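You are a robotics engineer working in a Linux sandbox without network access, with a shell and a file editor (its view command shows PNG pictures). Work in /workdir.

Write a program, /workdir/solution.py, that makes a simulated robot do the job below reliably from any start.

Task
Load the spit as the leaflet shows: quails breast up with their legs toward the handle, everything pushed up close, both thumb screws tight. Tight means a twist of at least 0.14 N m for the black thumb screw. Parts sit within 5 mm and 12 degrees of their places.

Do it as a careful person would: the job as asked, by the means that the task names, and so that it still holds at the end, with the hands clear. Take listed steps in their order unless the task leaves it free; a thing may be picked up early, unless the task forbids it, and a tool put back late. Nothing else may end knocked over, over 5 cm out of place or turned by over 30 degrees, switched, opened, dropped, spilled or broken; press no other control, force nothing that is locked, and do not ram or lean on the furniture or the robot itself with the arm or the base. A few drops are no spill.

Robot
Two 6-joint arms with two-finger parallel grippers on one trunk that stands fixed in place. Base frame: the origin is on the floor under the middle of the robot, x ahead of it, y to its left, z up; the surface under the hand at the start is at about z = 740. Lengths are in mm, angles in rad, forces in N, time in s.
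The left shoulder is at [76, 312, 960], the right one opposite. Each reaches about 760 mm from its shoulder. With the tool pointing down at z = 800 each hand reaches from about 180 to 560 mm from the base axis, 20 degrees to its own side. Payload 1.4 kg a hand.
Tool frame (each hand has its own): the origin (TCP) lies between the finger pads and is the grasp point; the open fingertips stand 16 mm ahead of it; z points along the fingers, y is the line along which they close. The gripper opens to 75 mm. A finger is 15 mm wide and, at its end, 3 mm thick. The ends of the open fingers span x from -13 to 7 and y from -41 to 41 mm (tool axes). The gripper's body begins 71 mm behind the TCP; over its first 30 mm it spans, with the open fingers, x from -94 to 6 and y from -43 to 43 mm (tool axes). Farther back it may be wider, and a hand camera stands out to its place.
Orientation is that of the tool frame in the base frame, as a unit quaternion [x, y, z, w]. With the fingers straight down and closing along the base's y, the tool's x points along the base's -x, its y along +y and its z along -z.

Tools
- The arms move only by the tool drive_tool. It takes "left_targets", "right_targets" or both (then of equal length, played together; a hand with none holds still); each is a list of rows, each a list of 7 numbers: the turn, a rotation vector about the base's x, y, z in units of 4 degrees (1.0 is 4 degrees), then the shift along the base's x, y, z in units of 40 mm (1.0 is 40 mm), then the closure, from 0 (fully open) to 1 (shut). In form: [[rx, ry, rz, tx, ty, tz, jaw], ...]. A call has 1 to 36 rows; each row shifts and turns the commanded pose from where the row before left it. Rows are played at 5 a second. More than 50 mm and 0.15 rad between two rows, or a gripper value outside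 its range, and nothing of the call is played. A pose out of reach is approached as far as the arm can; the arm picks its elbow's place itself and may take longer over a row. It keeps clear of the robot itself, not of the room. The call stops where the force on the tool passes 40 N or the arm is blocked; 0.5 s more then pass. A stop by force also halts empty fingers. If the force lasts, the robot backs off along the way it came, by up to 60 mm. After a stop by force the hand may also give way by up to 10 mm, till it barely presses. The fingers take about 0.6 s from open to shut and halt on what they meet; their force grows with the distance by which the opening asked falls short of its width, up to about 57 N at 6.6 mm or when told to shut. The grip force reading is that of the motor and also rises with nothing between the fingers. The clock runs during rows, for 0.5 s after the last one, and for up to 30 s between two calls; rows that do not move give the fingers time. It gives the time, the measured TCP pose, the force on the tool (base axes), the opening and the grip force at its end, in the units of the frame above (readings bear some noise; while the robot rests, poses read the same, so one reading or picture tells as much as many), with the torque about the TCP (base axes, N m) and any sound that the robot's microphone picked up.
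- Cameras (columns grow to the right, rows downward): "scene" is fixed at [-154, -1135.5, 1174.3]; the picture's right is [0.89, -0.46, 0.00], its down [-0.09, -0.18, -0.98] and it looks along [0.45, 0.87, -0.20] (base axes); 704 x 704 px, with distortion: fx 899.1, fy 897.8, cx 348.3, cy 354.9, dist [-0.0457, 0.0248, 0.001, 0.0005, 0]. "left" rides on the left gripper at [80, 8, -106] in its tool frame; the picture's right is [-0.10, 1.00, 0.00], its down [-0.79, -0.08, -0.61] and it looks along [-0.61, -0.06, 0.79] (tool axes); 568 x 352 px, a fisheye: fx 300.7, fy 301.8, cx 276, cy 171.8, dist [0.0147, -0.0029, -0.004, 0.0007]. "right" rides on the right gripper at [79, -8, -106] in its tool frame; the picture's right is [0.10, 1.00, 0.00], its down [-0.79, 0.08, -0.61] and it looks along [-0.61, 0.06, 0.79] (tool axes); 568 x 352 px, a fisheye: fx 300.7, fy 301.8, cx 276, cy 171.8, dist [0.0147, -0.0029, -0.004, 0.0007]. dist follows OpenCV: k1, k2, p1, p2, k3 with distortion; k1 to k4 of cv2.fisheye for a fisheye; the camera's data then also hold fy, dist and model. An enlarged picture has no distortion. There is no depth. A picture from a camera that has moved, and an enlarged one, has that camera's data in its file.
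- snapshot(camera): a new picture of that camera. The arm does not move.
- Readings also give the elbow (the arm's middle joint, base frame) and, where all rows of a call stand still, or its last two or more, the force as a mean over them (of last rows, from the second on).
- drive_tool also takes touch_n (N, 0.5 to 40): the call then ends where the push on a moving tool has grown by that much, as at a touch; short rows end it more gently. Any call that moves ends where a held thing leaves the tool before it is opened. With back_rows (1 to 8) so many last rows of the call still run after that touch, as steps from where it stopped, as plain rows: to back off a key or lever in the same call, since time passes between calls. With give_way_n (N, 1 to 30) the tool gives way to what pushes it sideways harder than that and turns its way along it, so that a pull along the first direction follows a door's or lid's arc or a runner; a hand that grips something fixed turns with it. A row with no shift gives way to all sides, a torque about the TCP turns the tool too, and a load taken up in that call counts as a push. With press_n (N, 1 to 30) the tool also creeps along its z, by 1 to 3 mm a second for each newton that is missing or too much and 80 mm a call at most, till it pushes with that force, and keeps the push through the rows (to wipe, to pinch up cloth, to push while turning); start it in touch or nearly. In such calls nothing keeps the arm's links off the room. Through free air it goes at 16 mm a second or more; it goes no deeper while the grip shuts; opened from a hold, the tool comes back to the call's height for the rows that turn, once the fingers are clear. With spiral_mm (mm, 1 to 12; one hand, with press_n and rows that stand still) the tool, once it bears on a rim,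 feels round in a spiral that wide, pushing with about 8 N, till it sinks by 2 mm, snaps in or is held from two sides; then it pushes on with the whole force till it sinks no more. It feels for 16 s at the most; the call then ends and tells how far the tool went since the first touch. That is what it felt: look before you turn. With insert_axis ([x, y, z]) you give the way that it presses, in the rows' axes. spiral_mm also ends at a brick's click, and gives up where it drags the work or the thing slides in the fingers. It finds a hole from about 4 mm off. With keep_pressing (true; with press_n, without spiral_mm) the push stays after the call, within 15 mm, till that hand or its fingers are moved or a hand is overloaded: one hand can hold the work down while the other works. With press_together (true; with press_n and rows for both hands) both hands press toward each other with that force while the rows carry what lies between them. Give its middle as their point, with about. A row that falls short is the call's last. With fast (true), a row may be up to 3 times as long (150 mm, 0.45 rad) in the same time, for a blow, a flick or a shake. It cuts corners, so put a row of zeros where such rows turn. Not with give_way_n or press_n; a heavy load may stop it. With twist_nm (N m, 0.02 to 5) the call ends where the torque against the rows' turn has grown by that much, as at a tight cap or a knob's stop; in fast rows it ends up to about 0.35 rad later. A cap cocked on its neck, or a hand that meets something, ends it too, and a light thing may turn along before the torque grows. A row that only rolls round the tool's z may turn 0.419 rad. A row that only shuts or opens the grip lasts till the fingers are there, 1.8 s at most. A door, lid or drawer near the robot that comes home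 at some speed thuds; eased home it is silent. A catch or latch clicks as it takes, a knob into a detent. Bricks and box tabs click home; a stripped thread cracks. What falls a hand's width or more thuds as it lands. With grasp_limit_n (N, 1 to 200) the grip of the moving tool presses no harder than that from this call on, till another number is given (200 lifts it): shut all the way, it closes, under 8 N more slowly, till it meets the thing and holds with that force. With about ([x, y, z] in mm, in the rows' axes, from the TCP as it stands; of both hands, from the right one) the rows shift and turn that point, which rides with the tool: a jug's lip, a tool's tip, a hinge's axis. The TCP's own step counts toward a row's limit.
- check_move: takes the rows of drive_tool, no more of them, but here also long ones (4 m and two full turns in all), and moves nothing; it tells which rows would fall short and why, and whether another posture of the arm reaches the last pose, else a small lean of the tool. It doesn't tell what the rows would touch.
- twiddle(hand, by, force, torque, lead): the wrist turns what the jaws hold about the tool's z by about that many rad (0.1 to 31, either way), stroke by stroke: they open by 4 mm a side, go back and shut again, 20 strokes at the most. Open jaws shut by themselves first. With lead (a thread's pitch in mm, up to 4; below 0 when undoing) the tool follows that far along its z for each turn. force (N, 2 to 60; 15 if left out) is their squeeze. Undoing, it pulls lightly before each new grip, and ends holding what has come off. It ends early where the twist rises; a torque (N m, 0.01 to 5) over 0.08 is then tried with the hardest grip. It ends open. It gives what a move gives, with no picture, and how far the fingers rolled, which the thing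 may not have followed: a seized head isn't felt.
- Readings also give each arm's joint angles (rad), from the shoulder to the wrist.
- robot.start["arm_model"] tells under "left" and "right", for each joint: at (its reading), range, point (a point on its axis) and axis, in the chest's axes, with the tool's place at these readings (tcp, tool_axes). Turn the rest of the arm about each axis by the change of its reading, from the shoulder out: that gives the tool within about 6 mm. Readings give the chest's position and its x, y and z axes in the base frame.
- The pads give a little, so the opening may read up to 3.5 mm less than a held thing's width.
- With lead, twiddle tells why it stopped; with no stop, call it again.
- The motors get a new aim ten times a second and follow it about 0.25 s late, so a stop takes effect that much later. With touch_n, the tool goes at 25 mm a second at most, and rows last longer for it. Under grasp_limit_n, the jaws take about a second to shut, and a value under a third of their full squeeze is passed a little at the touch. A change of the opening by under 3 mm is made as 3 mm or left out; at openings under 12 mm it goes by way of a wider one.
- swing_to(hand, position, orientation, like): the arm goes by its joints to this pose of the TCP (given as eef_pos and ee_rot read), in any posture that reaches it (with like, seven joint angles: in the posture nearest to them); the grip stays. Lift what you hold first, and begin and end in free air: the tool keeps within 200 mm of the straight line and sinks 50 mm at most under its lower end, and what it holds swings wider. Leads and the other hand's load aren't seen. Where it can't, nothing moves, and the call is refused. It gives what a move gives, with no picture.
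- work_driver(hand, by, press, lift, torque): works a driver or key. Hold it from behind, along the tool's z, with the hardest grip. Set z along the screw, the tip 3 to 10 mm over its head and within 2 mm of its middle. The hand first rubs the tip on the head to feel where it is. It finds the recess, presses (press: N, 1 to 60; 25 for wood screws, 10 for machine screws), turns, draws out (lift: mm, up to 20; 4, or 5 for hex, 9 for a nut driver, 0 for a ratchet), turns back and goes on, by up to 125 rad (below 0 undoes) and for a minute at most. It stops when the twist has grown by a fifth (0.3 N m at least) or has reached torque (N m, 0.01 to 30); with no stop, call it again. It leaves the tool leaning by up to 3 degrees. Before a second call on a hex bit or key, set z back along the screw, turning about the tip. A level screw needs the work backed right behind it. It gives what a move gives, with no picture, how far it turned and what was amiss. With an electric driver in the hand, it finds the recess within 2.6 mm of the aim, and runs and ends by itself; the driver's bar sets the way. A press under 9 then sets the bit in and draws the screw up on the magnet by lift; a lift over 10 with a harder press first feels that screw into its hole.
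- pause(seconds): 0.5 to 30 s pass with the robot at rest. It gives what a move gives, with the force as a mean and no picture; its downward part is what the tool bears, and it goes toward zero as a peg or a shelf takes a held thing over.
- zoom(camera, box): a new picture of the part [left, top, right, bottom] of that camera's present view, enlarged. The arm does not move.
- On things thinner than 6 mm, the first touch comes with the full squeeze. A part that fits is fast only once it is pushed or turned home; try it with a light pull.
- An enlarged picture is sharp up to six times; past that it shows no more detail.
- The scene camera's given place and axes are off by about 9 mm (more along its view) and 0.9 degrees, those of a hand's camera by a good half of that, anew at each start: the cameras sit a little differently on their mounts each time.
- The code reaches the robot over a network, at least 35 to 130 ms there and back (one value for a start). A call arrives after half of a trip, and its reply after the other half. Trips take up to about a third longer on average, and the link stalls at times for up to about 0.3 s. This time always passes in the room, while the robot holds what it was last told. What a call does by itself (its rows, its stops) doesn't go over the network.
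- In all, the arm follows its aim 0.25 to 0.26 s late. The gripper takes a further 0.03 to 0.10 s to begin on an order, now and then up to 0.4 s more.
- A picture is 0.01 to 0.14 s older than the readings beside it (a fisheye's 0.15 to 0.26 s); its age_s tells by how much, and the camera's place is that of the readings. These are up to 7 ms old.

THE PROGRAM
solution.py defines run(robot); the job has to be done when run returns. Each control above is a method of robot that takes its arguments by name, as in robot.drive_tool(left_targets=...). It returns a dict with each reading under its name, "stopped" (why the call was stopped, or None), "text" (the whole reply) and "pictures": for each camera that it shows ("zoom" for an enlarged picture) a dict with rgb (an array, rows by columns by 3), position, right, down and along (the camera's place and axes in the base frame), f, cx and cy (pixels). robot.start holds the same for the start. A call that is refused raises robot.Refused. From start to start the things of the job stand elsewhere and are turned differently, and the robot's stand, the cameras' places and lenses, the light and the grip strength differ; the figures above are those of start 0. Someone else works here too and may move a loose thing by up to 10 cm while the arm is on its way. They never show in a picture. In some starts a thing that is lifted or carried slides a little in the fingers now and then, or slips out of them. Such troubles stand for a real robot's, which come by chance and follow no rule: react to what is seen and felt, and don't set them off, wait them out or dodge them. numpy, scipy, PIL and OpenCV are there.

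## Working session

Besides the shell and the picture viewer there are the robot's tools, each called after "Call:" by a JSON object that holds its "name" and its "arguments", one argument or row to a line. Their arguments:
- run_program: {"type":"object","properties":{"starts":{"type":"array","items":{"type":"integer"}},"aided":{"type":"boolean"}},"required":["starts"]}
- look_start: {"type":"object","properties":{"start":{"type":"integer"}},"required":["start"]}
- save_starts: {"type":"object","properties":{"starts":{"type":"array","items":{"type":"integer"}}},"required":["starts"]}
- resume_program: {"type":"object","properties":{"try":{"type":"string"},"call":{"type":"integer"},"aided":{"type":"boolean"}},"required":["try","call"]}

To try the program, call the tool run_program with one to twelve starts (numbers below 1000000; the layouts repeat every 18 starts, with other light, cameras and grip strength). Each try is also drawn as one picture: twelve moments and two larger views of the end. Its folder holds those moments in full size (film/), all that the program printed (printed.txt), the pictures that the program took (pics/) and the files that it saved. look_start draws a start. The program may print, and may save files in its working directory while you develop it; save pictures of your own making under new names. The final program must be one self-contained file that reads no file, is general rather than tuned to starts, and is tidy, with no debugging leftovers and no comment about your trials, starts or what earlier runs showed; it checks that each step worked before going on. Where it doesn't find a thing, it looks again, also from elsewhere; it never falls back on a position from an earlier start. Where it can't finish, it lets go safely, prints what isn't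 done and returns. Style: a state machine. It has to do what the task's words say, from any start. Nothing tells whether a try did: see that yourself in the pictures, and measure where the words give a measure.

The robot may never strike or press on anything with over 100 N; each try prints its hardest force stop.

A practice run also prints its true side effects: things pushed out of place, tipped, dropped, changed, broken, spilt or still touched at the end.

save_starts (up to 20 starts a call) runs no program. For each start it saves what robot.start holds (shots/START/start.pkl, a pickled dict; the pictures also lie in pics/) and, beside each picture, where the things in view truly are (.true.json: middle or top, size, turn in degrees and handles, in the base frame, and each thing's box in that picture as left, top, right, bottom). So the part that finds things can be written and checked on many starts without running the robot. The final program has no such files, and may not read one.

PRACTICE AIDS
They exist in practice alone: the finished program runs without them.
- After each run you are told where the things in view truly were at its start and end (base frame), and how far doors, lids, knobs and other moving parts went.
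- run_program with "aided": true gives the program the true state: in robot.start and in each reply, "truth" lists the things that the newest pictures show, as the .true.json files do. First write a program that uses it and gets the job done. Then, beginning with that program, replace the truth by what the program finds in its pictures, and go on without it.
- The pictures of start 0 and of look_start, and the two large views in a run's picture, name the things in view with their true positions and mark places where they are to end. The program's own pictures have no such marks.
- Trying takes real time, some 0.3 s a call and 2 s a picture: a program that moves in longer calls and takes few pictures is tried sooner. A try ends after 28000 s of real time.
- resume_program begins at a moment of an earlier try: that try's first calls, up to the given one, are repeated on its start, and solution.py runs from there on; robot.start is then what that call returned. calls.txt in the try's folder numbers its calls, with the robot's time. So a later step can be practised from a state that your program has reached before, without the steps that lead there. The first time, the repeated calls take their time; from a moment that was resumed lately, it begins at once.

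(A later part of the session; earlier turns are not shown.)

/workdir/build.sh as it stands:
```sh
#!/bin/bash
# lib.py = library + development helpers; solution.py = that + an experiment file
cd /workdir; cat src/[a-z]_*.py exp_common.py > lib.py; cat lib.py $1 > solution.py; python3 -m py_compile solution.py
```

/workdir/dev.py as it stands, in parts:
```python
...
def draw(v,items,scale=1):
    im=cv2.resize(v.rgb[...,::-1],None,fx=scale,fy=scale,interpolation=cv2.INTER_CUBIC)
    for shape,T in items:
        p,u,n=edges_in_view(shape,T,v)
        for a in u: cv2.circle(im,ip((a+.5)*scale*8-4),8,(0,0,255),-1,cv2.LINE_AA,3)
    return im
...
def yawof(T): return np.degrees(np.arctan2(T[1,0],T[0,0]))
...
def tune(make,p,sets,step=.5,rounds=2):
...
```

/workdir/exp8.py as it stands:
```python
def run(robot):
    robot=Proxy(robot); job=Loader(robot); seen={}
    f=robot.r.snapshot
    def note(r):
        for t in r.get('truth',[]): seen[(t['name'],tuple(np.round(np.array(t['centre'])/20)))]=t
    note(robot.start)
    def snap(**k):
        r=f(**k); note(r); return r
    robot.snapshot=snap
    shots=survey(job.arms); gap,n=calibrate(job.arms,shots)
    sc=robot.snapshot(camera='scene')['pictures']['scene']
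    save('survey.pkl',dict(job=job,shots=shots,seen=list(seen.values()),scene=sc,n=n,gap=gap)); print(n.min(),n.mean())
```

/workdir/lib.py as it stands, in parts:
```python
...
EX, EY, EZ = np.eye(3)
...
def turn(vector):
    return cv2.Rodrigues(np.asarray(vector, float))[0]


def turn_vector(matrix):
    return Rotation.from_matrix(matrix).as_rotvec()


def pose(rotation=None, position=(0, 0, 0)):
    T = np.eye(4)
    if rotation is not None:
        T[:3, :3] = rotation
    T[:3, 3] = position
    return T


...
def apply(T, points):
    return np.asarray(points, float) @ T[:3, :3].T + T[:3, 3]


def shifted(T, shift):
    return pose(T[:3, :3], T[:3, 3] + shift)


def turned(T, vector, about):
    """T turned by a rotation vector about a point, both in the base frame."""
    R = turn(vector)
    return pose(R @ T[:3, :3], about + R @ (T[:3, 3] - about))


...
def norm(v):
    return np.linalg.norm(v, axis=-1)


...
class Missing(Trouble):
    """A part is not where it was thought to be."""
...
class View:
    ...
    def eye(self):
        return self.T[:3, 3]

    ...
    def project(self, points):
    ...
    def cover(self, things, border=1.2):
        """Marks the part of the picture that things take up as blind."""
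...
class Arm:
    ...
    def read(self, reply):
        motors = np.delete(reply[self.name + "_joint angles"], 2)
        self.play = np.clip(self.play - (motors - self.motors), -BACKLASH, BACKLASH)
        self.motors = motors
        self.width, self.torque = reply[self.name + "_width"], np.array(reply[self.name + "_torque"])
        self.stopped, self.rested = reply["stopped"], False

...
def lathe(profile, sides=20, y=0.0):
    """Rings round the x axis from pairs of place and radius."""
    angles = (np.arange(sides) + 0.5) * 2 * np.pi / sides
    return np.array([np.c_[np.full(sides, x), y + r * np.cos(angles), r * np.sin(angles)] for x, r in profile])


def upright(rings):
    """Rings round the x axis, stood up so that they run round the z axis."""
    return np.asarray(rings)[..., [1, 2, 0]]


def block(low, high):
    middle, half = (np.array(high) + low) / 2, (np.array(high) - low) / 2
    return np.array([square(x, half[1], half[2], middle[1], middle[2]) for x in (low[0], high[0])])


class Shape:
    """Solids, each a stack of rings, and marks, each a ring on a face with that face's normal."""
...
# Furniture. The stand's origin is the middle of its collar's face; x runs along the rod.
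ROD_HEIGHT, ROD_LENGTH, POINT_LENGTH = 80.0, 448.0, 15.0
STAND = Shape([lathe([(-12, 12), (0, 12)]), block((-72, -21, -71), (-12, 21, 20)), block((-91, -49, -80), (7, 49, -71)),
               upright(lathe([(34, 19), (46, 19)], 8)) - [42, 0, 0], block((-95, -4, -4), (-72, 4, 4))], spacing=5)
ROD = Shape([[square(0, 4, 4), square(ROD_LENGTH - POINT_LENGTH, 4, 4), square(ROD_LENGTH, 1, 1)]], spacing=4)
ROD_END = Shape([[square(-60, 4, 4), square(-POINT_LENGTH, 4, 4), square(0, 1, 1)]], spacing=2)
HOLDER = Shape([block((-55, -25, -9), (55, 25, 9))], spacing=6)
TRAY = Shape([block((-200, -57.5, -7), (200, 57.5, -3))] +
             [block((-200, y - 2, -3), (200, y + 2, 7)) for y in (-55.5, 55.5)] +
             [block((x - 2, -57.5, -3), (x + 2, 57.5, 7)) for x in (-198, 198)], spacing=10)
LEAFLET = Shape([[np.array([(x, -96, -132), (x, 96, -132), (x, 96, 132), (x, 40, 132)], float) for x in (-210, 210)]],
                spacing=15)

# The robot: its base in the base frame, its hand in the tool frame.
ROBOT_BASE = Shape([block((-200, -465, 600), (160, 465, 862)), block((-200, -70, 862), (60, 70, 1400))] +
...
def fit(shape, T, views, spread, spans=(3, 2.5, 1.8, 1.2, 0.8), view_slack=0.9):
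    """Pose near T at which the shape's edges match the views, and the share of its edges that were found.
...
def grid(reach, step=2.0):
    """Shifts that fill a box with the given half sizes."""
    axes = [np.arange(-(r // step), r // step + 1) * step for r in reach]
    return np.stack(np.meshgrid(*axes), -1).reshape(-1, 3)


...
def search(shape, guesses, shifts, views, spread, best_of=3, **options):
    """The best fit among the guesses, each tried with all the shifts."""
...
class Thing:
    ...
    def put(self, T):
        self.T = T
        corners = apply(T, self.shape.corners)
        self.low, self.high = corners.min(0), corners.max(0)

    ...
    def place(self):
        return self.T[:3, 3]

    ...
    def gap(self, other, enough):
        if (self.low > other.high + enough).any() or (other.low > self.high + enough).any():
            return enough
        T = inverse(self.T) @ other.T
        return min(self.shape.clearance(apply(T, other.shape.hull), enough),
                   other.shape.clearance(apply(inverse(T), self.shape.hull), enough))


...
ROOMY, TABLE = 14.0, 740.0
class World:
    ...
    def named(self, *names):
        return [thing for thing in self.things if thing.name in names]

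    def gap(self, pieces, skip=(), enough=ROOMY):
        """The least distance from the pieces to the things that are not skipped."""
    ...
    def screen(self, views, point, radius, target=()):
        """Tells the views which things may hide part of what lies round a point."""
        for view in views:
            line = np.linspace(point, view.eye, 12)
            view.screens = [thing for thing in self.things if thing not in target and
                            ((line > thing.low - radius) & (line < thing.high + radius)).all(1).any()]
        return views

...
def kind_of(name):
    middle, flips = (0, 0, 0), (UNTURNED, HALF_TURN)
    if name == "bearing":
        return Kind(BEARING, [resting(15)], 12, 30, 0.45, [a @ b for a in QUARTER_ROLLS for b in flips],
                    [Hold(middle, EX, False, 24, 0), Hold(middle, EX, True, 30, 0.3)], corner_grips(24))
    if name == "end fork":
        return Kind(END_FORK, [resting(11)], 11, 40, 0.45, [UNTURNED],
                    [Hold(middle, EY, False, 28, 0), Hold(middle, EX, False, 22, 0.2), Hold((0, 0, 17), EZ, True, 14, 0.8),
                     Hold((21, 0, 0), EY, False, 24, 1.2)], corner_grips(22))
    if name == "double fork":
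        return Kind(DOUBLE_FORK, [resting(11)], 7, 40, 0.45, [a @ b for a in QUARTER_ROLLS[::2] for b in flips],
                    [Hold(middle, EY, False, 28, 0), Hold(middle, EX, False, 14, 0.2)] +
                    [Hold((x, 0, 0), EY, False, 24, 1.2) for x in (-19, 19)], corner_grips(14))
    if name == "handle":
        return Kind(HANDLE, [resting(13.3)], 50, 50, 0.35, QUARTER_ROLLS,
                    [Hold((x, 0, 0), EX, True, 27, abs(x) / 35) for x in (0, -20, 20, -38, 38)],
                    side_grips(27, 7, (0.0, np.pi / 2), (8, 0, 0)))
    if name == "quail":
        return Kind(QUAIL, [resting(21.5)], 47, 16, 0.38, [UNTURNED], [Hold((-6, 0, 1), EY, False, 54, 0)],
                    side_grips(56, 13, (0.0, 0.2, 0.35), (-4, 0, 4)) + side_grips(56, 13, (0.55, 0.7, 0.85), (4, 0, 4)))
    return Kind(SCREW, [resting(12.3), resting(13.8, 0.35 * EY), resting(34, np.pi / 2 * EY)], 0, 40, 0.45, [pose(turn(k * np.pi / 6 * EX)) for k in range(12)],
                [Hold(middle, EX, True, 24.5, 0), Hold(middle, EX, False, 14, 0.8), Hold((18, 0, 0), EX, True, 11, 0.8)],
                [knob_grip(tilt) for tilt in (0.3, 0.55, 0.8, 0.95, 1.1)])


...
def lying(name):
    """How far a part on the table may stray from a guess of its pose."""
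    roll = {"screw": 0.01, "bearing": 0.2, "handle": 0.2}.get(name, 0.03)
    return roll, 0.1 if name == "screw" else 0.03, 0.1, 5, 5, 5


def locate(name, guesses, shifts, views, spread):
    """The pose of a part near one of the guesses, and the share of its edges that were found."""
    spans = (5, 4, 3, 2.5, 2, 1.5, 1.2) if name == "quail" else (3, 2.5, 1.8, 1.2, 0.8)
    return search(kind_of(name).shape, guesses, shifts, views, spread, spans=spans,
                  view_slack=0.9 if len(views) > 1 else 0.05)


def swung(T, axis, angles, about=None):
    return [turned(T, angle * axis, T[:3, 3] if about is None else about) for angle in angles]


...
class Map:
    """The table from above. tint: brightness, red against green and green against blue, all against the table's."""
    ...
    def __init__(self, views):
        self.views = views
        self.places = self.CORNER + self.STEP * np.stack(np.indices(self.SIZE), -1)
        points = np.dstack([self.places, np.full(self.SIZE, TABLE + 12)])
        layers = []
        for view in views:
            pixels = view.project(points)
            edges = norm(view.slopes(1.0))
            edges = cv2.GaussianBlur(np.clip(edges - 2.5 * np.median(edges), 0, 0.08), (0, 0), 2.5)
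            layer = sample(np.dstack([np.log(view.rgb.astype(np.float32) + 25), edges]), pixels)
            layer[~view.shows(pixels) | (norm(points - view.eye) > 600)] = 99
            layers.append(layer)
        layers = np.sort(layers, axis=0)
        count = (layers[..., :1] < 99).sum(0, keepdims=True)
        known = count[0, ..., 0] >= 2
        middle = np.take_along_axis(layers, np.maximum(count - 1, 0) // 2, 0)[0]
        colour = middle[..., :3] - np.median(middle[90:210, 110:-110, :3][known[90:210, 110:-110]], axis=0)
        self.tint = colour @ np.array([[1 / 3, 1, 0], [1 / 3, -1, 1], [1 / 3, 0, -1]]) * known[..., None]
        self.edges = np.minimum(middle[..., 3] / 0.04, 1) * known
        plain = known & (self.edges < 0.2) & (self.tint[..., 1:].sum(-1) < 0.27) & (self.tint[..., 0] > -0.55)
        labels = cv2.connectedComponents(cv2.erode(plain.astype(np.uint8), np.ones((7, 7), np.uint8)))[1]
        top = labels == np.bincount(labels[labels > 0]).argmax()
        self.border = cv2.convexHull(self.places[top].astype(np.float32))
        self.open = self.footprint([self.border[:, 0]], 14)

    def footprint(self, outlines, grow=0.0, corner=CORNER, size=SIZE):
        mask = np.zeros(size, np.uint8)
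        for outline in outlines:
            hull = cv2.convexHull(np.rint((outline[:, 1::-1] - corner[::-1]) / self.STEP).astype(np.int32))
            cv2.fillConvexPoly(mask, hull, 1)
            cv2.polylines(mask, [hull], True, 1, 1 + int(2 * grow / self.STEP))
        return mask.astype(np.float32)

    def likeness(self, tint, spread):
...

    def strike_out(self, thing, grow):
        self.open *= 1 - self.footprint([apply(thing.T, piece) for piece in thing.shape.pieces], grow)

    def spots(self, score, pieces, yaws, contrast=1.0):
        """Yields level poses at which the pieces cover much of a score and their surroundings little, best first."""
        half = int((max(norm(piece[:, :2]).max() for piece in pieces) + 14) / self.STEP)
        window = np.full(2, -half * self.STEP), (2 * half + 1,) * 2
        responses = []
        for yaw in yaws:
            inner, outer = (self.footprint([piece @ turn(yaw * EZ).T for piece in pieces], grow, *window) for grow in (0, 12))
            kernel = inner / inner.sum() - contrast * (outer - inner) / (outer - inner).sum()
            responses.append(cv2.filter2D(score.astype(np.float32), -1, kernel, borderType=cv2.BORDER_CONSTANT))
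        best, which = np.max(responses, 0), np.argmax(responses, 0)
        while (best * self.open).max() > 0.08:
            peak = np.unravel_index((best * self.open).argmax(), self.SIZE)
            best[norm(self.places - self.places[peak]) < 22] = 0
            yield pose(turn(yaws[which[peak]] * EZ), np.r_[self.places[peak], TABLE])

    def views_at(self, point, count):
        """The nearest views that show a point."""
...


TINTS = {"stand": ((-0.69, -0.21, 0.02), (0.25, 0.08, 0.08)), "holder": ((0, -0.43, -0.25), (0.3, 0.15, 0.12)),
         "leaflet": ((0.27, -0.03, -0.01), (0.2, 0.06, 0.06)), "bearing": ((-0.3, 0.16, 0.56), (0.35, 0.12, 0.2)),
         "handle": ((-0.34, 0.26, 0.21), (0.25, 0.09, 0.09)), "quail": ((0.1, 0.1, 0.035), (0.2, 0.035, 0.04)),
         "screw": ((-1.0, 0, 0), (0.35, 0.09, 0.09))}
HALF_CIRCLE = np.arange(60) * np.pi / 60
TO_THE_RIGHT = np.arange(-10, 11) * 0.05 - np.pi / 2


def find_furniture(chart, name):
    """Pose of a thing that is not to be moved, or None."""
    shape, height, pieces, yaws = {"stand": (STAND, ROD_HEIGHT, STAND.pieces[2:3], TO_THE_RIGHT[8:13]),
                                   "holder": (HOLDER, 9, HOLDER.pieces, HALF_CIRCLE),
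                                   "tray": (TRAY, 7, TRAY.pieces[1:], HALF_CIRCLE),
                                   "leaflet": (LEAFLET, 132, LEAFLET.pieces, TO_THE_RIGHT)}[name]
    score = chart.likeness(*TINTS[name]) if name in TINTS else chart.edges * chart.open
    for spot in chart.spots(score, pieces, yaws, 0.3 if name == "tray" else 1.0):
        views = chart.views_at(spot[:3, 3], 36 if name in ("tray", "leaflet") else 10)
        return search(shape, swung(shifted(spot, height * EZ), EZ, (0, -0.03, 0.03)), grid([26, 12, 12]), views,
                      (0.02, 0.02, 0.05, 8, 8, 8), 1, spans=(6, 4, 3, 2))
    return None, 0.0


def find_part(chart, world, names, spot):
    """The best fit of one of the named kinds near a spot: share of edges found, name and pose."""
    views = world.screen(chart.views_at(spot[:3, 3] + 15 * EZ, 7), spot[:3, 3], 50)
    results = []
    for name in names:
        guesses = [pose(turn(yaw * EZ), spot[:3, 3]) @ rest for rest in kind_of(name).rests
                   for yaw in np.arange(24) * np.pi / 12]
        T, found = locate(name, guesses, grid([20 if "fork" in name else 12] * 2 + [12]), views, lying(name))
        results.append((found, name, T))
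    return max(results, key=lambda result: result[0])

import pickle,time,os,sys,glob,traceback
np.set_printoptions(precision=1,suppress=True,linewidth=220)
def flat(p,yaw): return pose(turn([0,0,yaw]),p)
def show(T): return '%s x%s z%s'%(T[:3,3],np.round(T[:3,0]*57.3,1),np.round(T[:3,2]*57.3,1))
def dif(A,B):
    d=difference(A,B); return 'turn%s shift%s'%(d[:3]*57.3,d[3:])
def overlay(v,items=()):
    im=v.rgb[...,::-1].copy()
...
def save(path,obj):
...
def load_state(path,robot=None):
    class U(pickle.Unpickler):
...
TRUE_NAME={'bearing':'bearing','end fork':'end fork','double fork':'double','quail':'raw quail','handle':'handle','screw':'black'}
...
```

View /workdir/v/a.png

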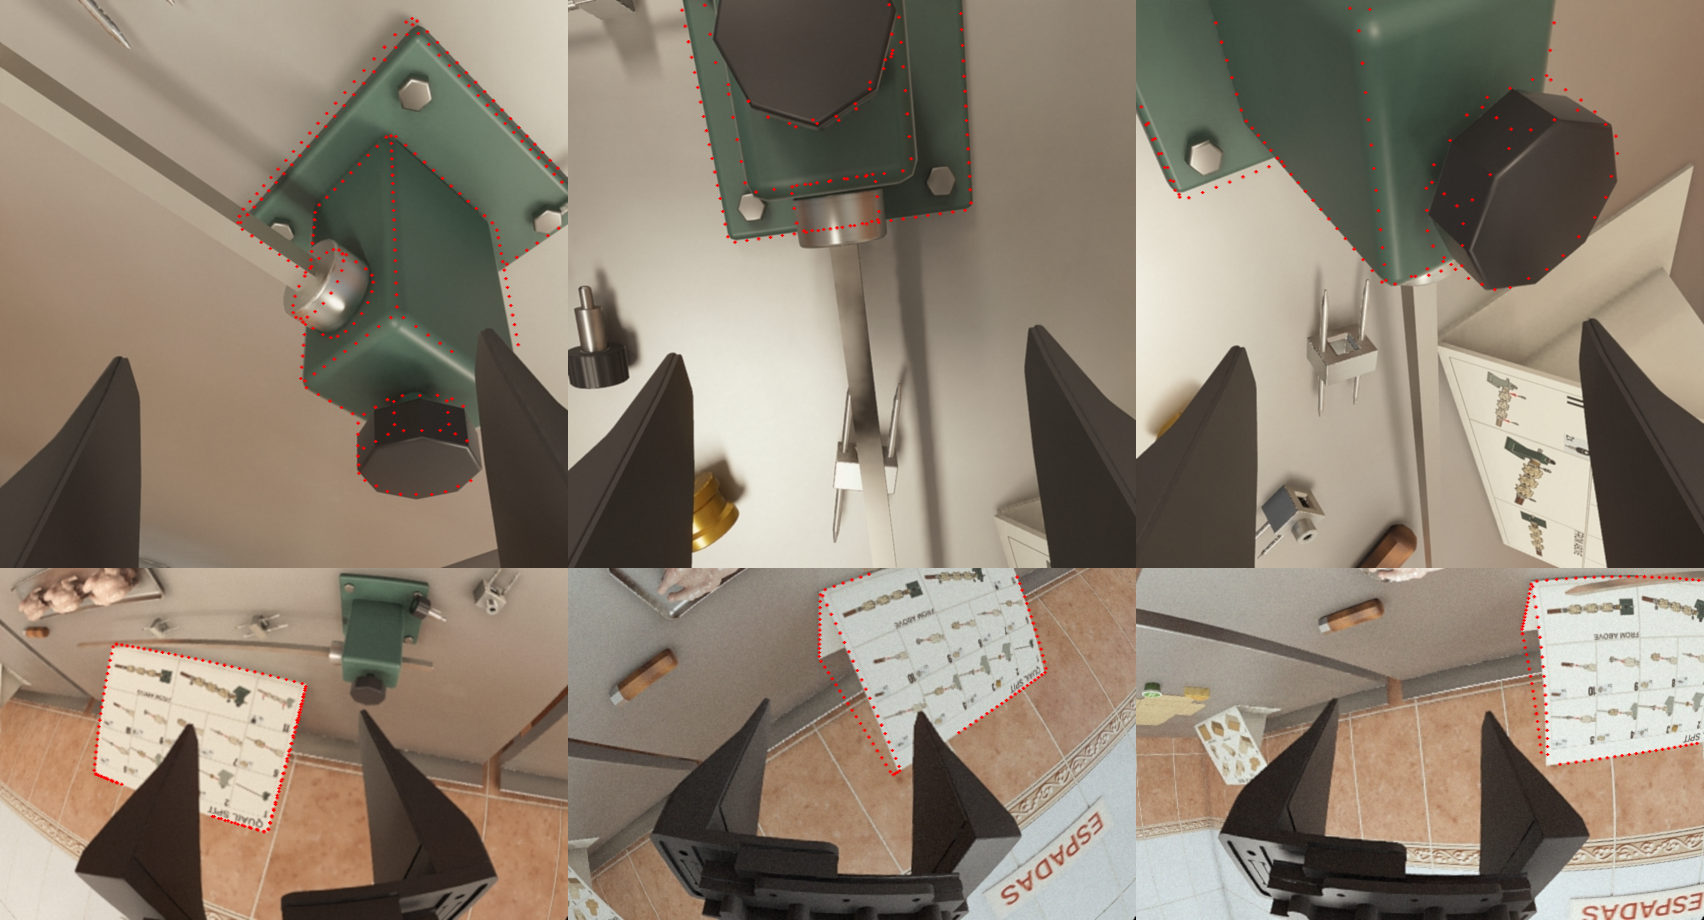

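```bash
cd /workdir && cat > q7.py <<'E'
from dev import *
D=load_state('v/survey_5357.pkl'); sv=D['sv']; T=D['rod']
def make(cr,cx,bx,by,bz,pz,px0,px1,py,k0,k1,kr,kx):
    return Shape([lathe([(cx,cr),(0,cr)]),block((bx,-by,pz),(cx,by,bz)),block((px0,-py,-79),(px1,py,pz)),upright(lathe([(k0,kr),(k1,kr)],8))+[kx,0,0],block((-110,-4,-4),(bx,4,4)),block((0,-4,-4),(60,4,4))],spacing=4)
p=dict(cr=13,cx=-14,bx=-74,by=22,bz=21,pz=-71,px0=-91,px1=3,py=47,k0=32,k1=46,kr=19,kx=-45)
T=T@pose(None,[4,0,0])
for it in range(3):
    T,f=fit(make(**p),T,sv,[.02,.02,.03,8,8,8]); print(f,show(T))
    p=tune(make,p,[(T,sv)],1.5 if it==0 else 1,2)
S=make(**p); T,f=fit(S,T,sv,[.02,.02,.03,8,8,8]); print(f,show(T))
cv2.imwrite('v/a.png',np.hstack([cv2.resize(draw(v,[(S,T)]),(568,568)) for v in sv]))
E
time python3 q7.py
```

```text
0.4402721505204069 [525.2 347.7 817.5] x[  1.  -57.3  -1. ] z[-0.2 -1.  57.3]
0.463 {'cr': 13, 'cx': -14, 'bx': -75.5, 'by': 20.5, 'bz': 21, 'pz': -74.0, 'px0': -91, 'px1': 1.5, 'py': 48.5, 'k0': 35.0, 'k1': 49.0, 'kr': 17.5, 'kx': -45}
0.495 {'cr': 13, 'cx': -14, 'bx': -74.0, 'by': 20.5, 'bz': 21, 'pz': -73.25, 'px0': -91, 'px1': 2.25, 'py': 48.5, 'k0': 35.75, 'k1': 49.75, 'kr': 17.5, 'kx': -45}
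0.5393008840895579 [525.5 347.6 816.9] x[  0.9 -57.3  -1. ] z[ 0.  -1.  57.3]
0.505 {'cr': 13, 'cx': -14, 'bx': -73.0, 'by': 20.5, 'bz': 21, 'pz': -74.25, 'px0': -90, 'px1': 2.25, 'py': 48.5, 'k0': 35.75, 'k1': 49.75, 'kr': 17.5, 'kx': -45}
0.515 {'cr': 13, 'cx': -14, 'bx': -73.5, 'by': 20.5, 'bz': 21, 'pz': -74.75, 'px0': -90, 'px1': 1.75, 'py': 48.5, 'k0': 36.25, 'k1': 49.75, 'kr': 17.5, 'kx': -45}
0.5352106465379338 [525.5 347.8 816.9] x[  0.8 -57.3  -0.9] z[-0.2 -0.9 57.3]
0.5 {'cr': 13, 'cx': -14, 'bx': -73.5, 'by': 20.5, 'bz': 21, 'pz': -74.75, 'px0': -88, 'px1': 1.75, 'py': 48.5, 'k0': 37.25, 'k1': 49.75, 'kr': 17.5, 'kx': -45}
0.5 {'cr': 13, 'cx': -14, 'bx': -73.5, 'by': 20.5, 'bz': 21, 'pz': -74.75, 'px0': -88, 'px1': 1.75, 'py': 48.5, 'k0': 37.25, 'k1': 49.75, 'kr': 17.5, 'kx': -45}
0.5485212609722545 [525.4 347.7 817.2] x[  0.8 -57.3  -0.9] z[-0.5 -0.9 57.3]
real	0m10.248s
user	0m9.998s
sys	0m0.220s
```

View /workdir/v/a.png

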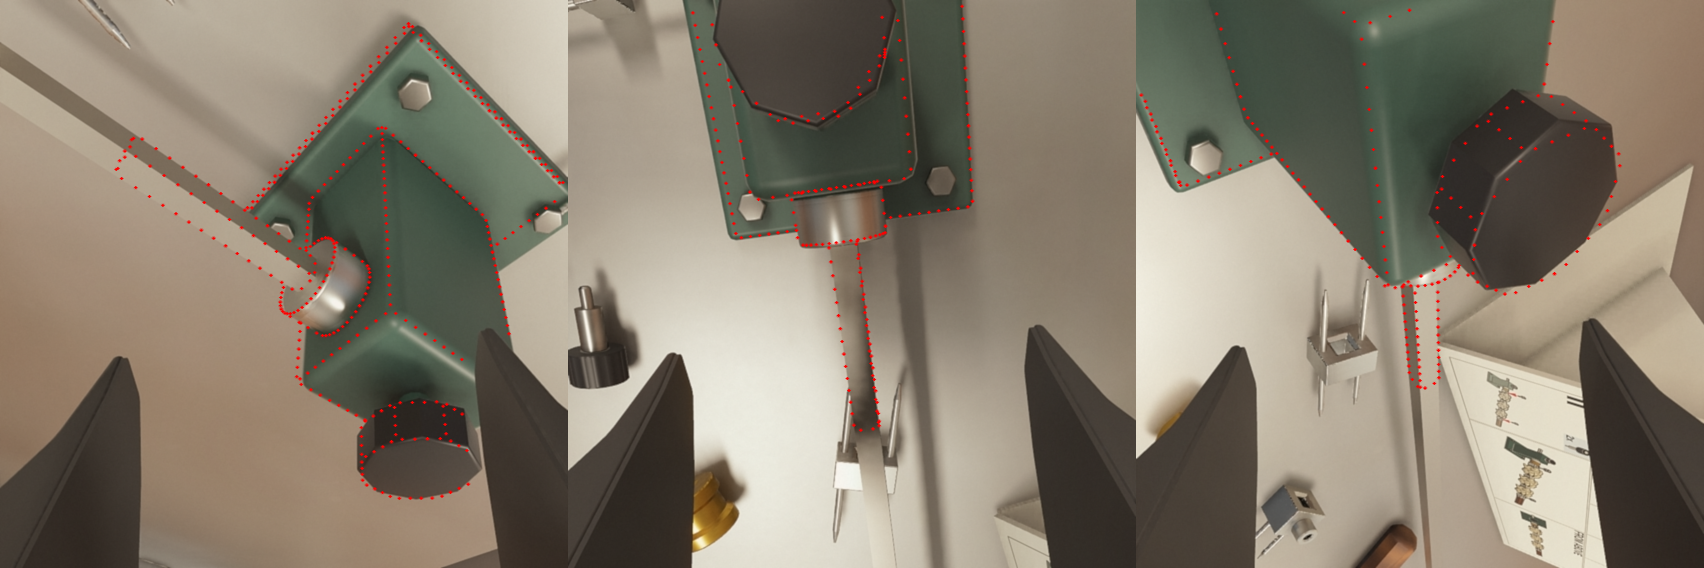

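```bash
cd /workdir && cat > q7.py <<'E'
from dev import *
def make(pz,px0,px1,py,k0,k1,kr,kx,bx,by,bz,z0):
    return Shape([lathe([(-14,13),(0,13)]),block((bx,-by,pz),(-14,by,bz)),block((px0,-py,z0),(px1,py,pz)),upright(lathe([(k0,kr),(k1,kr)],9))+[kx,0,0],block((-125,-4,-4),(bx,4,4))],spacing=4)
p=dict(bx=-74,by=21,bz=21,pz=-72,px0=-92,px1=3,py=49,k0=35,k1=48,kr=18,kx=-44,z0=-80)
sets=[];ts=[]
def tray(L,Wd,h,r,f): return Shape([block((-L+f,-Wd+f,0),(L-f,Wd-f,2))]+[block((-L,y*(Wd-r/2)-r/2,2),(L,y*(Wd-r/2)+r/2,h)) for y in(-1,1)]+[block((x*(L-r/2)-r/2,-Wd,2),(x*(L-r/2)+r/2,Wd,h)) for x in(-1,1)],spacing=10)
for s in (1,3,5,6,11,16):
    D=load_state(f'surveys/{s}.pkl'); M=Map([x[3] for x in D['shots']]); T,f=find_furniture(M,'stand'); sets.append([T@pose(None,[3,0,0]),M.views_at(T[:3,3],8)])
    H,_=find_furniture(M,'holder'); T,f=find_furniture(M,'tray'); T[2,3]=H[2,3]-9; ts.append([T,M.views_at(T[:3,3],8),H])
for it in range(2):
    for e in sets: e[0],f=fit(make(**p),e[0],e[1],[.02,.02,.03,8,8,8]); print('%.2f'%f,end=' ')
    p=tune(make,p,sets,1.5,2)
print([round(a[0][2,3]-b[2][2,3]+9,1) for a,b in zip(sets,ts)])
q=dict(L=200,Wd=57.5,h=14,r=3,f=0)
for it in range(2):
    for e in ts: e[0],f=fit(tray(**q),e[0],e[1],[.01,.01,.03,8,8,2]); print('%.2f %.1f'%(f,e[0][2,3]-e[2][2,3]+9),end=' ')
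    q=tune(tray,q,[e[:2] for e in ts],1.5,2)
def crop(v,T,sh,r):
    u=v.project(T[:3,3]).astype(int); im=np.pad(draw(v,[(sh,T)],3),((400,400),(400,400),(0,0))); return im[u[1]*3+400-200:u[1]*3+600,u[0]*3+400-r:u[0]*3+400+r]
cv2.imwrite('v/a.png',np.vstack([np.hstack([crop(e[1][1],e[0],make(**p),200) for e in sets[:4]]),np.hstack([crop(e[1][1],e[0],tray(**q),400) for e in ts[:2]])]))
E
time python3 q7.py
```

```text
0.53 0.54 0.49 0.51 0.51 0.46 0.241 {'bx': -72.5, 'by': 19.5, 'bz': 21, 'pz': -70.5, 'px0': -90.5, 'px1': 0.0, 'py': 49, 'k0': 36.5, 'k1': 48, 'kr': 18, 'kx': -44, 'z0': -80}
0.255 {'bx': -73.25, 'by': 20.25, 'bz': 21, 'pz': -69.75, 'px0': -89.75, 'px1': -0.75, 'py': 49, 'k0': 36.5, 'k1': 48.75, 'kr': 18, 'kx': -44, 'z0': -80}
0.62 0.59 0.58 0.55 0.58 0.55 0.282 {'bx': -73.25, 'by': 20.25, 'bz': 21, 'pz': -69.75, 'px0': -89.75, 'px1': -0.75, 'py': 49, 'k0': 36.5, 'k1': 48.75, 'kr': 18, 'kx': -44, 'z0': -80}
0.285 {'bx': -73.25, 'by': 20.25, 'bz': 21.75, 'pz': -69.75, 'px0': -89.0, 'px1': -0.75, 'py': 49, 'k0': 37.25, 'k1': 48.75, 'kr': 18, 'kx': -44, 'z0': -80}
[np.float64(79.3), np.float64(78.7), np.float64(79.6), np.float64(79.5), np.float64(79.6), np.float64(78.9)]
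0.63 1.6 0.50 0.2 0.51 -0.6 0.52 2.1 0.59 -1.2 0.57 -0.7 0.215 {'L': 198.5, 'Wd': 56.0, 'h': 15.5, 'r': 3, 'f': 0}
0.216 {'L': 198.5, 'Wd': 56.0, 'h': 14.75, 'r': 3, 'f': 0}
0.64 4.1 0.56 1.1 0.58 -0.1 0.58 2.3 0.61 0.2 0.62 -2.0 0.261 {'L': 198.5, 'Wd': 54.5, 'h': 16.25, 'r': 4.5, 'f': 0}
0.264 {'L': 199.25, 'Wd': 54.5, 'h': 16.25, 'r': 4.5, 'f': 0}
real	2m59.909s
user	2m55.767s
sys	0m4.944s
```

View /workdir/v/a.png

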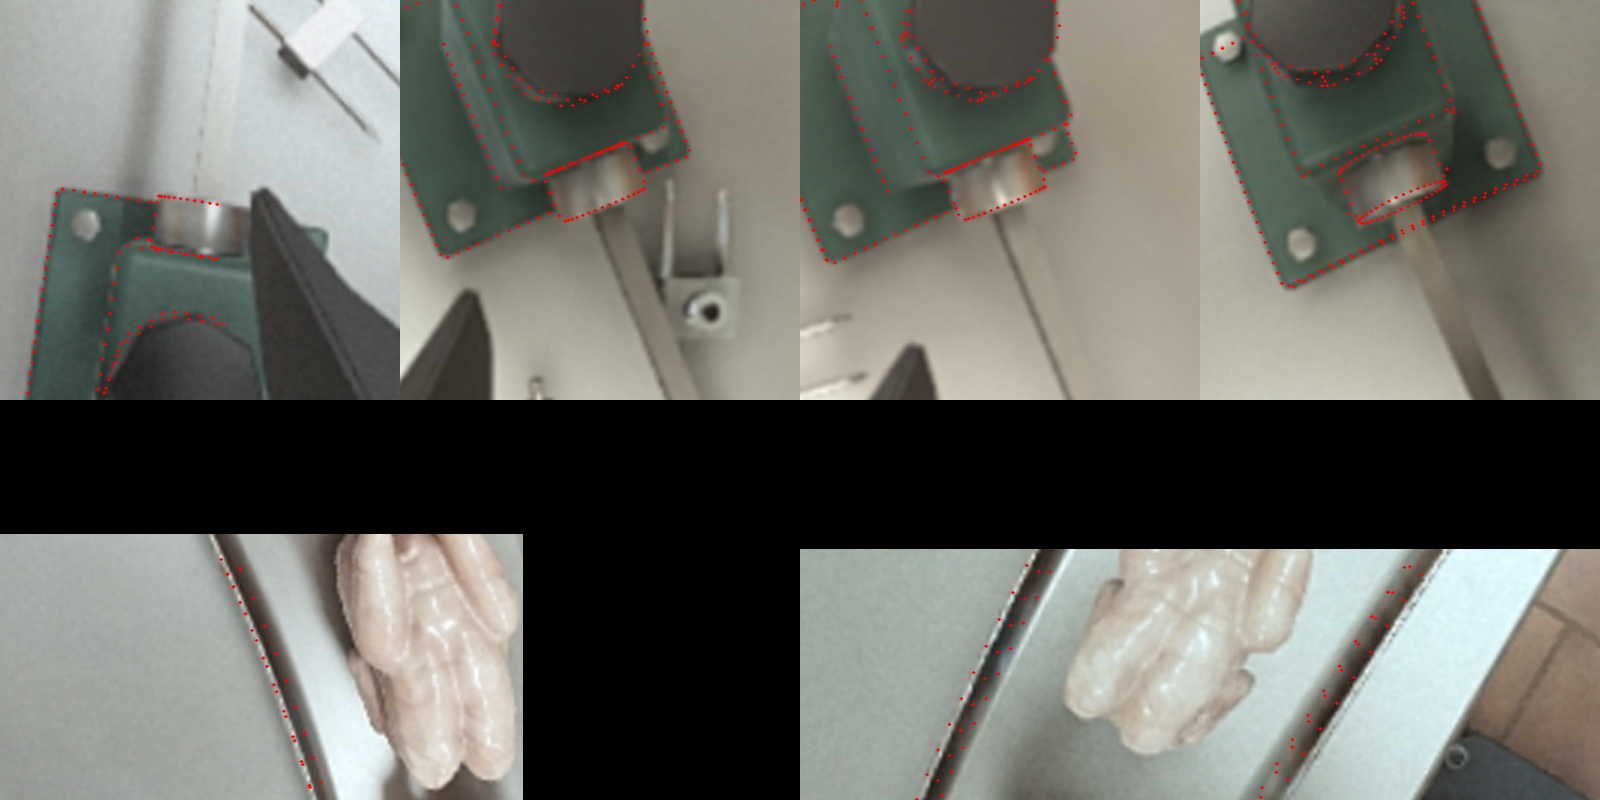

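```bash
cd /workdir && python3 - <<'E'
p='/workdir/src/d_shapes.py'; s=open(p).read()
a=s.index('ROD_HEIGHT, ROD_LENGTH'); b=s.index('ROD = Shape(')
s=s[:a]+'''ROD_HEIGHT, ROD_LENGTH, POINT_LENGTH = 79.3, 448.0, 15.0
STAND = Shape([block((-89, -49.5, -ROD_HEIGHT), (0, 49.5, -70)), block((-73.5, -20.5, -70), (-14, 20.5, 21.5)),
               lathe([(-14, 13), (0, 13)]), upright(lathe([(37, 18), (49, 18)], 9)) - [44, 0, 0],
               block((-125, -4, -4), (-73.5, 4, 4))], spacing=5)
COLLAR = Shape([block((-40, -20.5, -60), (-14, 20.5, 21.5)), lathe([(-14, 13), (0, 13)]), block((0, -4, -4), (50, 4, 4))])
'''+s[b:]
a=s.index('LEAFLET = Shape'); b=s.index('# The robot: its base')
s=s[:a]+'''LEAFLET = Shape([[np.array([(x, 0, 0), (x, 192, 0), (x, 192, 264), (x, 136, 264)], float) for x in (-210, 210)]],
                spacing=15)

'''+s[b:]
open(p,'w').write(s)
p='/workdir/src/j_scan.py'; s=open(p).read()
s=s.replace('TABLE + 12)])','TABLE + 8)])')
s=s[:s.index('TINTS = ')]+'''TINTS = {"stand": ((-0.69, -0.21, 0.02), (0.25, 0.08, 0.08)), "holder": ((0, -0.43, -0.25), (0.3, 0.15, 0.12)),
         "bearing": ((-0.3, 0.16, 0.56), (0.35, 0.12, 0.2)), "handle": ((-0.34, 0.26, 0.21), (0.25, 0.09, 0.09)),
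         "quail": ((0.1, 0.1, 0.035), (0.2, 0.035, 0.04)), "screw": ((-0.9, 0, 0), (0.35, 0.09, 0.09))}
HALF_CIRCLE = np.arange(60) * np.pi / 60
TO_THE_RIGHT = np.arange(-12, 13) * 0.04 - np.pi / 2


def find_stand(chart):
    for spot in chart.spots(chart.likeness(*TINTS["stand"]), STAND.pieces[:1], TO_THE_RIGHT[9:16]):
        T, found = search(STAND, swung(shifted(spot, ROD_HEIGHT * EZ), EZ, np.arange(-3, 4) * 0.04), grid([30, 14, 16]),
                          chart.views_at(spot[:3, 3], 10), (0.02, 0.02, 0.05, 8, 8, 8), spans=(5, 4, 3, 2))
        if found > 0.35:
            return T
    raise Missing("the stand is not seen")


def find_furniture(chart, rod):
    """The leaflet, the holder and the tray, as far as they are in view."""
    brightening = np.clip(cv2.Sobel(chart.tint[..., 0], -1, 0, 1, ksize=7) / 200, 0, 1)
    things = []
    for name, shape, height, score, pieces, yaws in (
            ("leaflet", LEAFLET, 0, brightening * (chart.places[..., 0] > rod.place[0] - 40),
             [block((-210, -2, 0), (210, 2, 0)).reshape(-1, 3)], TO_THE_RIGHT),
            ("holder", HOLDER, 9, chart.likeness(*TINTS["holder"]), HOLDER.pieces, HALF_CIRCLE),
            ("tray", TRAY, 7, chart.edges, TRAY.pieces[1:], HALF_CIRCLE)):
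        for spot in itertools.islice(chart.spots(score * chart.open, pieces, yaws, 0.2, 0.5), 1):
            T, _ = search(shape, swung(shifted(spot, height * EZ), EZ, (0, -0.025, 0.025)), grid([12, 12, 0]),
                          chart.views_at(spot[:3, 3], 14), (0.005, 0.005, 0.04, 8, 8, 1.5), 1, spans=(5, 4, 3, 2))
            things.append(Thing(name, shape, T))
            if name == "leaflet":
                chart.strike_out(shape.pieces, T, 8)
    return things


def fit_at_spot(name, spot, views):
    """Share of edges found and pose of the best fit of a part near a spot; it may have toppled."""
    kind, best = kind_of(name), (0.0, None)
    for rests in (kind.rests[:1], kind.rests[1:]):
        if rests and best[0] < kind.sure + 0.15:
            guesses = [pose(turn(yaw * EZ), spot[:3, 3]) @ rest for rest in rests for yaw in np.arange(24) * np.pi / 12]
            T, found = locate(name, guesses, grid([22 if "fork" in name else 14] * 2 + [10]), views, lying(name))
            best = max(best, (found, T), key=lambda entry: entry[0])
    return best


def find_parts(chart, world, wanted):
    """Adds the wanted loose parts to the world, as far as they are seen."""
    disc = [upright(lathe([(0, 12)]))[0]]
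    for names in (["quail"], ["handle"], ["bearing"], ["screw"], ["end fork", "double fork"]):
        count = sum(wanted[name] for name in names)
        if len(names) > 1:
            for thing in world.things:
                if thing.low[2] < TABLE + 25:
                    chart.strike_out(thing.shape.pieces[thing.name == "tray":], thing.T, 7)
        score = chart.likeness(*TINTS[names[0]]) if len(names) == 1 else chart.edges * chart.open
        long = names[0] in ("quail", "handle")
        fits = []
        spots = chart.spots(score, kind_of(names[0]).shape.pieces if long else disc, HALF_CIRCLE[::5 if long else 60],
                            0.5 if len(names) > 1 else 0.8, 0.05, 45 if long else 26)
        for tried, spot in enumerate(spots):
            if tried >= 3 * count + 2 or len(best_fits(fits, wanted, 0.1)) == count:
                break
            views = world.screen(chart.views_at(spot[:3, 3] + 15 * EZ, 7), spot[:3, 3], 50)
            fits += [(*fit_at_spot(name, spot, views), name) for name in names]
        world.things += best_fits(fits, wanted, -0.1)


def best_fits(fits, wanted, margin):
    """The best fits that stand apart from each other, of each name no more than are wanted."""
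    things = []
    for found, T, name in sorted(fits, key=lambda entry: -entry[0]):
        thing = Thing(name, kind_of(name).shape, T)
        if found > kind_of(name).sure + margin and sum(other.name == name for other in things) < wanted[name] and \\
                all(norm(other.place - thing.place) > 22 and other.gap(thing, 1.0) > -6 for other in things):
            things.append(thing)
    return things


def levelling(points):
    """The move of the frame that brings points, which lie on the table, to the table's height."""
    middle = np.mean(points, 0)
    rows, heights = np.c_[np.ones(len(points)), (points - middle)[:, :2]], points[:, 2] - TABLE
    plane = np.array([np.median(heights), 0, 0])
    for scale in (6, 3, 2, 2):
        weighted = rows.T / (1 + ((heights - rows @ plane) / scale) ** 2) ** 2
        plane = np.linalg.solve(weighted @ rows + np.diag([0, 1, 1]) / 0.012 ** 2, weighted @ heights)
    return shifted(turned(np.eye(4), np.array([-plane[2], plane[1], 0]), middle), -plane[0] * EZ)
'''
s=s.replace('''    def strike_out(self, thing, grow):
        self.open *= 1 - self.footprint([apply(thing.T, piece) for piece in thing.shape.pieces], grow)''','''    def strike_out(self, pieces, T, grow):
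        self.open *= 1 - self.footprint([apply(T, piece) for piece in pieces], grow)''')
s=s.replace('yaws, contrast=1.0):','yaws, contrast=1.0, least=0.1, apart=30):').replace('''        while (best * self.open).max() > 0.08:
            peak = np.unravel_index((best * self.open).argmax(), self.SIZE)
            best[norm(self.places - self.places[peak]) < 22] = 0''','''        best *= self.open
        while best.max() > least:
            peak = np.unravel_index(best.argmax(), self.SIZE)
            best[norm(self.places - self.places[peak]) < apart] = 0''')
open(p,'w').write(s)
E
./build.sh exp8.py; cat > q6.py <<'E'
from dev import *
import lib
FOUND={}
_f=lib.fit_at_spot
def spyfit(name,spot,views):
    r=_f(name,spot,views); FOUND[r[1].tobytes()]=r[0]; LOGS.append('%s%s %.2f'%(name[:2],spot[:2,3].astype(int),r[0])); return r
lib.fit_at_spot=spyfit
LOC={'end fork':(17.5,0,5),'quail':(0,0,5.5),'screw':(13.5,0,0)}
for s in map(int,sys.argv[1:]):
    D=load_state(f'surveys/{s}.pkl'); t0=time.time(); views=[x[3] for x in D['shots']]; job=D['job']; W=job.world=World(); LOGS=[]
    def move(G):
        for v in views: v.T=G@v.T
        for t in W.things[1:]: t.put(G@t.T)
        for a in job.arms: a.base=G@a.base
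    S=find_stand(Map(views)); rod=Thing('rod',ROD,S); W.things+=[Thing('stand',STAND,S),rod]; job.rod=rod
    move(levelling(apply(S,[(0,0,-ROD_HEIGHT)])))
    for v in views: v.cover(W.things[1:])
    M=Map(views); W.border=M.border; W.things+=find_furniture(M,rod)
    find_parts(M,W,collections.Counter({'bearing':1,'end fork':2,'double fork':2,'quail':3,'handle':1,'screw':2}))
    parts=W.named('bearing','end fork','double fork','quail','handle','screw'); fs=[FOUND[t.T.tobytes()] for t in parts]
    pts=np.array([t.place-(kind_of(t.name).rests[0][2,3]+4*(t.name=='quail'))*EZ for t in parts]+[apply(rod.T,(0,0,-ROD_HEIGHT))]); G=levelling(pts); move(G); dt=time.time()-t0
    A=np.array([apply(t.T,LOC.get(t.name,(0,0,0))) for t in parts]); tr=[min([u for u in D['seen'] if TRUE_NAME[t.name] in u['name']],key=lambda u:norm(u['centre']-a)) for t,a in zip(parts,A)]
    B=np.array([u['centre'] for u in tr]); ok=norm(A-B)<45
    Rm=Rotation.align_vectors((A-A[ok].mean(0))[ok]*[1,1,0],(B-B[ok].mean(0))[ok]*[1,1,0])[0].as_matrix(); e=A-np.r_[A[ok].mean(0)[:2],0]-(B-np.r_[B[ok].mean(0)[:2],0])@Rm.T; y0=yawof(Rm)
    o=[]
    for t,u,d,f in zip(parts,tr,e,fs):
        m={'bearing':180,'double fork':180}.get(t.name,360); dy=(yawof(t.T)-y0-u['yaw']+90*(t.name=='screw')+m/2)%m-m/2
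        o.append('%s%.2f'%(t.name[:2],f)+('!%s%.0f'%(d.round().astype(int),dy) if norm(d)>4.5 or abs(dy)>6 else ''))
    print(s,'%.0fs'%dt,len(parts),[t.name[:2] for t in W.things[3:6]],'tilt',turn_vector(G[:3,:3])[:2]*57.3,'rodz %.1f'%rod.place[2],*o)
    if len(parts)<11 or norm(e).max()>12: print('    ',*LOGS)
    save(f'surveys/job{s}.pkl',job)
E
python3 q6.py 0 1 2 3 4 5 6 7 8 > v/a.txt 2>&1 & python3 q6.py 9 10 11 12 13 14 15 16 17 > v/b.txt 2>&1; wait; cat v/a.txt v/b.txt
```

```text
Traceback (most recent call last):
  File "/workdir/q6.py", line 19, in <module>
    find_parts(M,W,collections.Counter({'bearing':1,'end fork':2,'double fork':2,'quail':3,'handle':1,'screw':2}))
    ~~~~~~~~~~^^^^^^^^^^^^^^^^^^^^^^^^^^^^^^^^^^^^^^^^^^^^^^^^^^^^^^^^^^^^^^^^^^^^^^^^^^^^^^^^^^^^^^^^^^^^^^^^^^^^
  File "/workdir/lib.py", line 1746, in find_parts
    fits += [(*fit_at_spot(name, spot, views), name) for name in names]
               ~~~~~~~~~~~^^^^^^^^^^^^^^^^^^^
  File "/workdir/q6.py", line 6, in spyfit
    r=_f(name,spot,views); FOUND[r[1].tobytes()]=r[0]; LOGS.append('%s%s %.2f'%(name[:2],spot[:2,3].astype(int),r[0])); return r
                                 ^^^^^^^^^^^^
AttributeError: 'NoneType' object has no attribute 'tobytes'
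9 69s 11 ['le', 'ho', 'tr'] tilt [ 0.1 -0.8] rodz 819.2 qu0.68 qu0.66 qu0.64 ha0.79 be0.55 sc0.71![0 0 0]170 sc0.42![-219 -569  -28]153 en0.59 en0.58 do0.52 do0.51
     qu[ 366 -362] 0.66 qu[ 358 -236] 0.68 qu[ 364 -498] 0.64 ha[ 644 -558] 0.79 be[360  64] 0.55 be[ 672 -572] 0.47 be[ 612 -550] 0.29 be[ 650 -558] 0.35 sc[412 248] 0.71 sc[260 160] 0.23 sc[ 264 -164] 0.28 sc[ 268 -364] 0.42 sc[256 324] 0.25 sc[490 108] 0.41 sc[ 268 -338] 0.30 sc[258 230] 0.23 en[ 500 -158] 0.53 do[ 500 -158] 0.34 en[434 -30] 0.58 do[434 -30] 0.33 en[494 114] 0.44 do[494 114] 0.49 en[436   4] 0.59 do[436   4] 0.35 en[566   0] 0.45 do[566   0] 0.52 en[590  24] 0.43 do[590  24] 0.51 en[494  88] 0.42 do[494  88] 0.51 en[ 500 -184] 0.58 do[ 500 -184] 0.40 en[414 -12] 0.56 do[414 -12] 0.36 en[366  42] 0.17 do[366  42] 0.15 en[660 498] 0.24 do[660 498] 0.41 en[266  98] 0.29 do[266  98] 0.36 en[ 696 -578] 0.52 do[ 696 -578] 0.18 en[686 498] 0.31 do[686 498] 0.42
10 42s 11 ['le', 'ho', 'tr'] tilt [ 0.4 -0.7] rodz 820.2 qu0.74 qu0.67 qu0.66 ha0.78 be0.55 sc0.66![ 1  1 -1]-179 sc0.61![ 0 -1  2]128 do0.72 en0.63 do0.62 en0.57
11 49s 11 ['le', 'ho', 'tr'] tilt [ 0.2 -0.7] rodz 820.9 qu0.70 qu0.66 qu0.62 ha0.85 be0.57 sc0.74![0 0 0]53 sc0.69![-1  0  0]179 do0.64 do0.64 en0.62 en0.56
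12 68s 11 ['le', 'ho', 'tr'] tilt [-0.  -0.3] rodz 819.8 qu0.72 qu0.67 qu0.60 ha0.76 be0.40 sc0.54![0 0 1]179 sc0.54 do0.55 en0.52 do0.51![ 65 308  -9]-70 en0.50
     qu[ 460 -252] 0.72 qu[ 462 -124] 0.67 qu[466 -18] 0.60 ha[ 614 -246] 0.76 be[502 170] 0.40 be[ 626 -228] 0.24 be[ 604 -278] 0.17 be[516 148] 0.27 be[ 612 -250] 0.27 sc[456 120] 0.54 sc[424 514] 0.54 sc[480 522] 0.34 sc[578 712] 0.24 sc[546 712] 0.22 sc[ 560 -538] 0.28 sc[442 -38] 0.45 sc[502 410] 0.36 en[516 314] 0.52 do[516 314] 0.34 en[492 540] 0.50 do[492 540] 0.31 en[540 708] 0.36 do[540 708] 0.51 en[498 420] 0.42 do[498 420] 0.51 en[600  40] 0.44 do[600  40] 0.54 en[606  14] 0.44 do[606  14] 0.55 en[482 516] 0.50 do[482 516] 0.31 en[478 706] 0.32 do[478 706] 0.46 en[740  64] 0.37 do[740  64] 0.47 en[ 680 -526] 0.33 do[ 680 -526] 0.44 en[346 566] 0.25 do[346 566] 0.31 en[452 704] 0.31 do[452 704] 0.42 en[344 602] 0.27 do[344 602] 0.34 en[566 710] 0.37 do[566 710] 0.51
13 56s 11 ['le', 'ho', 'tr'] tilt [ 0.  -0.8] rodz 819.9 qu0.69 qu0.68 qu0.63 ha0.81 be0.61 sc0.60 sc0.56 en0.56 do0.55 en0.54 do0.53
14 50s 11 ['le', 'ho', 'tr'] tilt [ 0.1 -0.7] rodz 820.2 qu0.67 qu0.63 qu0.62 ha0.74 be0.51 sc0.61![-1  2 -1]177 sc0.56![ 0  1 -1]178 en0.52 do0.50 do0.50 en0.48
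Traceback (most recent call last):
  File "/workdir/q6.py", line 19, in <module>
    find_parts(M,W,collections.Counter({'bearing':1,'end fork':2,'double fork':2,'quail':3,'handle':1,'screw':2}))
    ~~~~~~~~~~^^^^^^^^^^^^^^^^^^^^^^^^^^^^^^^^^^^^^^^^^^^^^^^^^^^^^^^^^^^^^^^^^^^^^^^^^^^^^^^^^^^^^^^^^^^^^^^^^^^^
  File "/workdir/lib.py", line 1746, in find_parts
    fits += [(*fit_at_spot(name, spot, views), name) for name in names]
               ~~~~~~~~~~~^^^^^^^^^^^^^^^^^^^
  File "/workdir/q6.py", line 6, in spyfit
    r=_f(name,spot,views); FOUND[r[1].tobytes()]=r[0]; LOGS.append('%s%s %.2f'%(name[:2],spot[:2,3].astype(int),r[0])); return r
                                 ^^^^^^^^^^^^
AttributeError: 'NoneType' object has no attribute 'tobytes'
```

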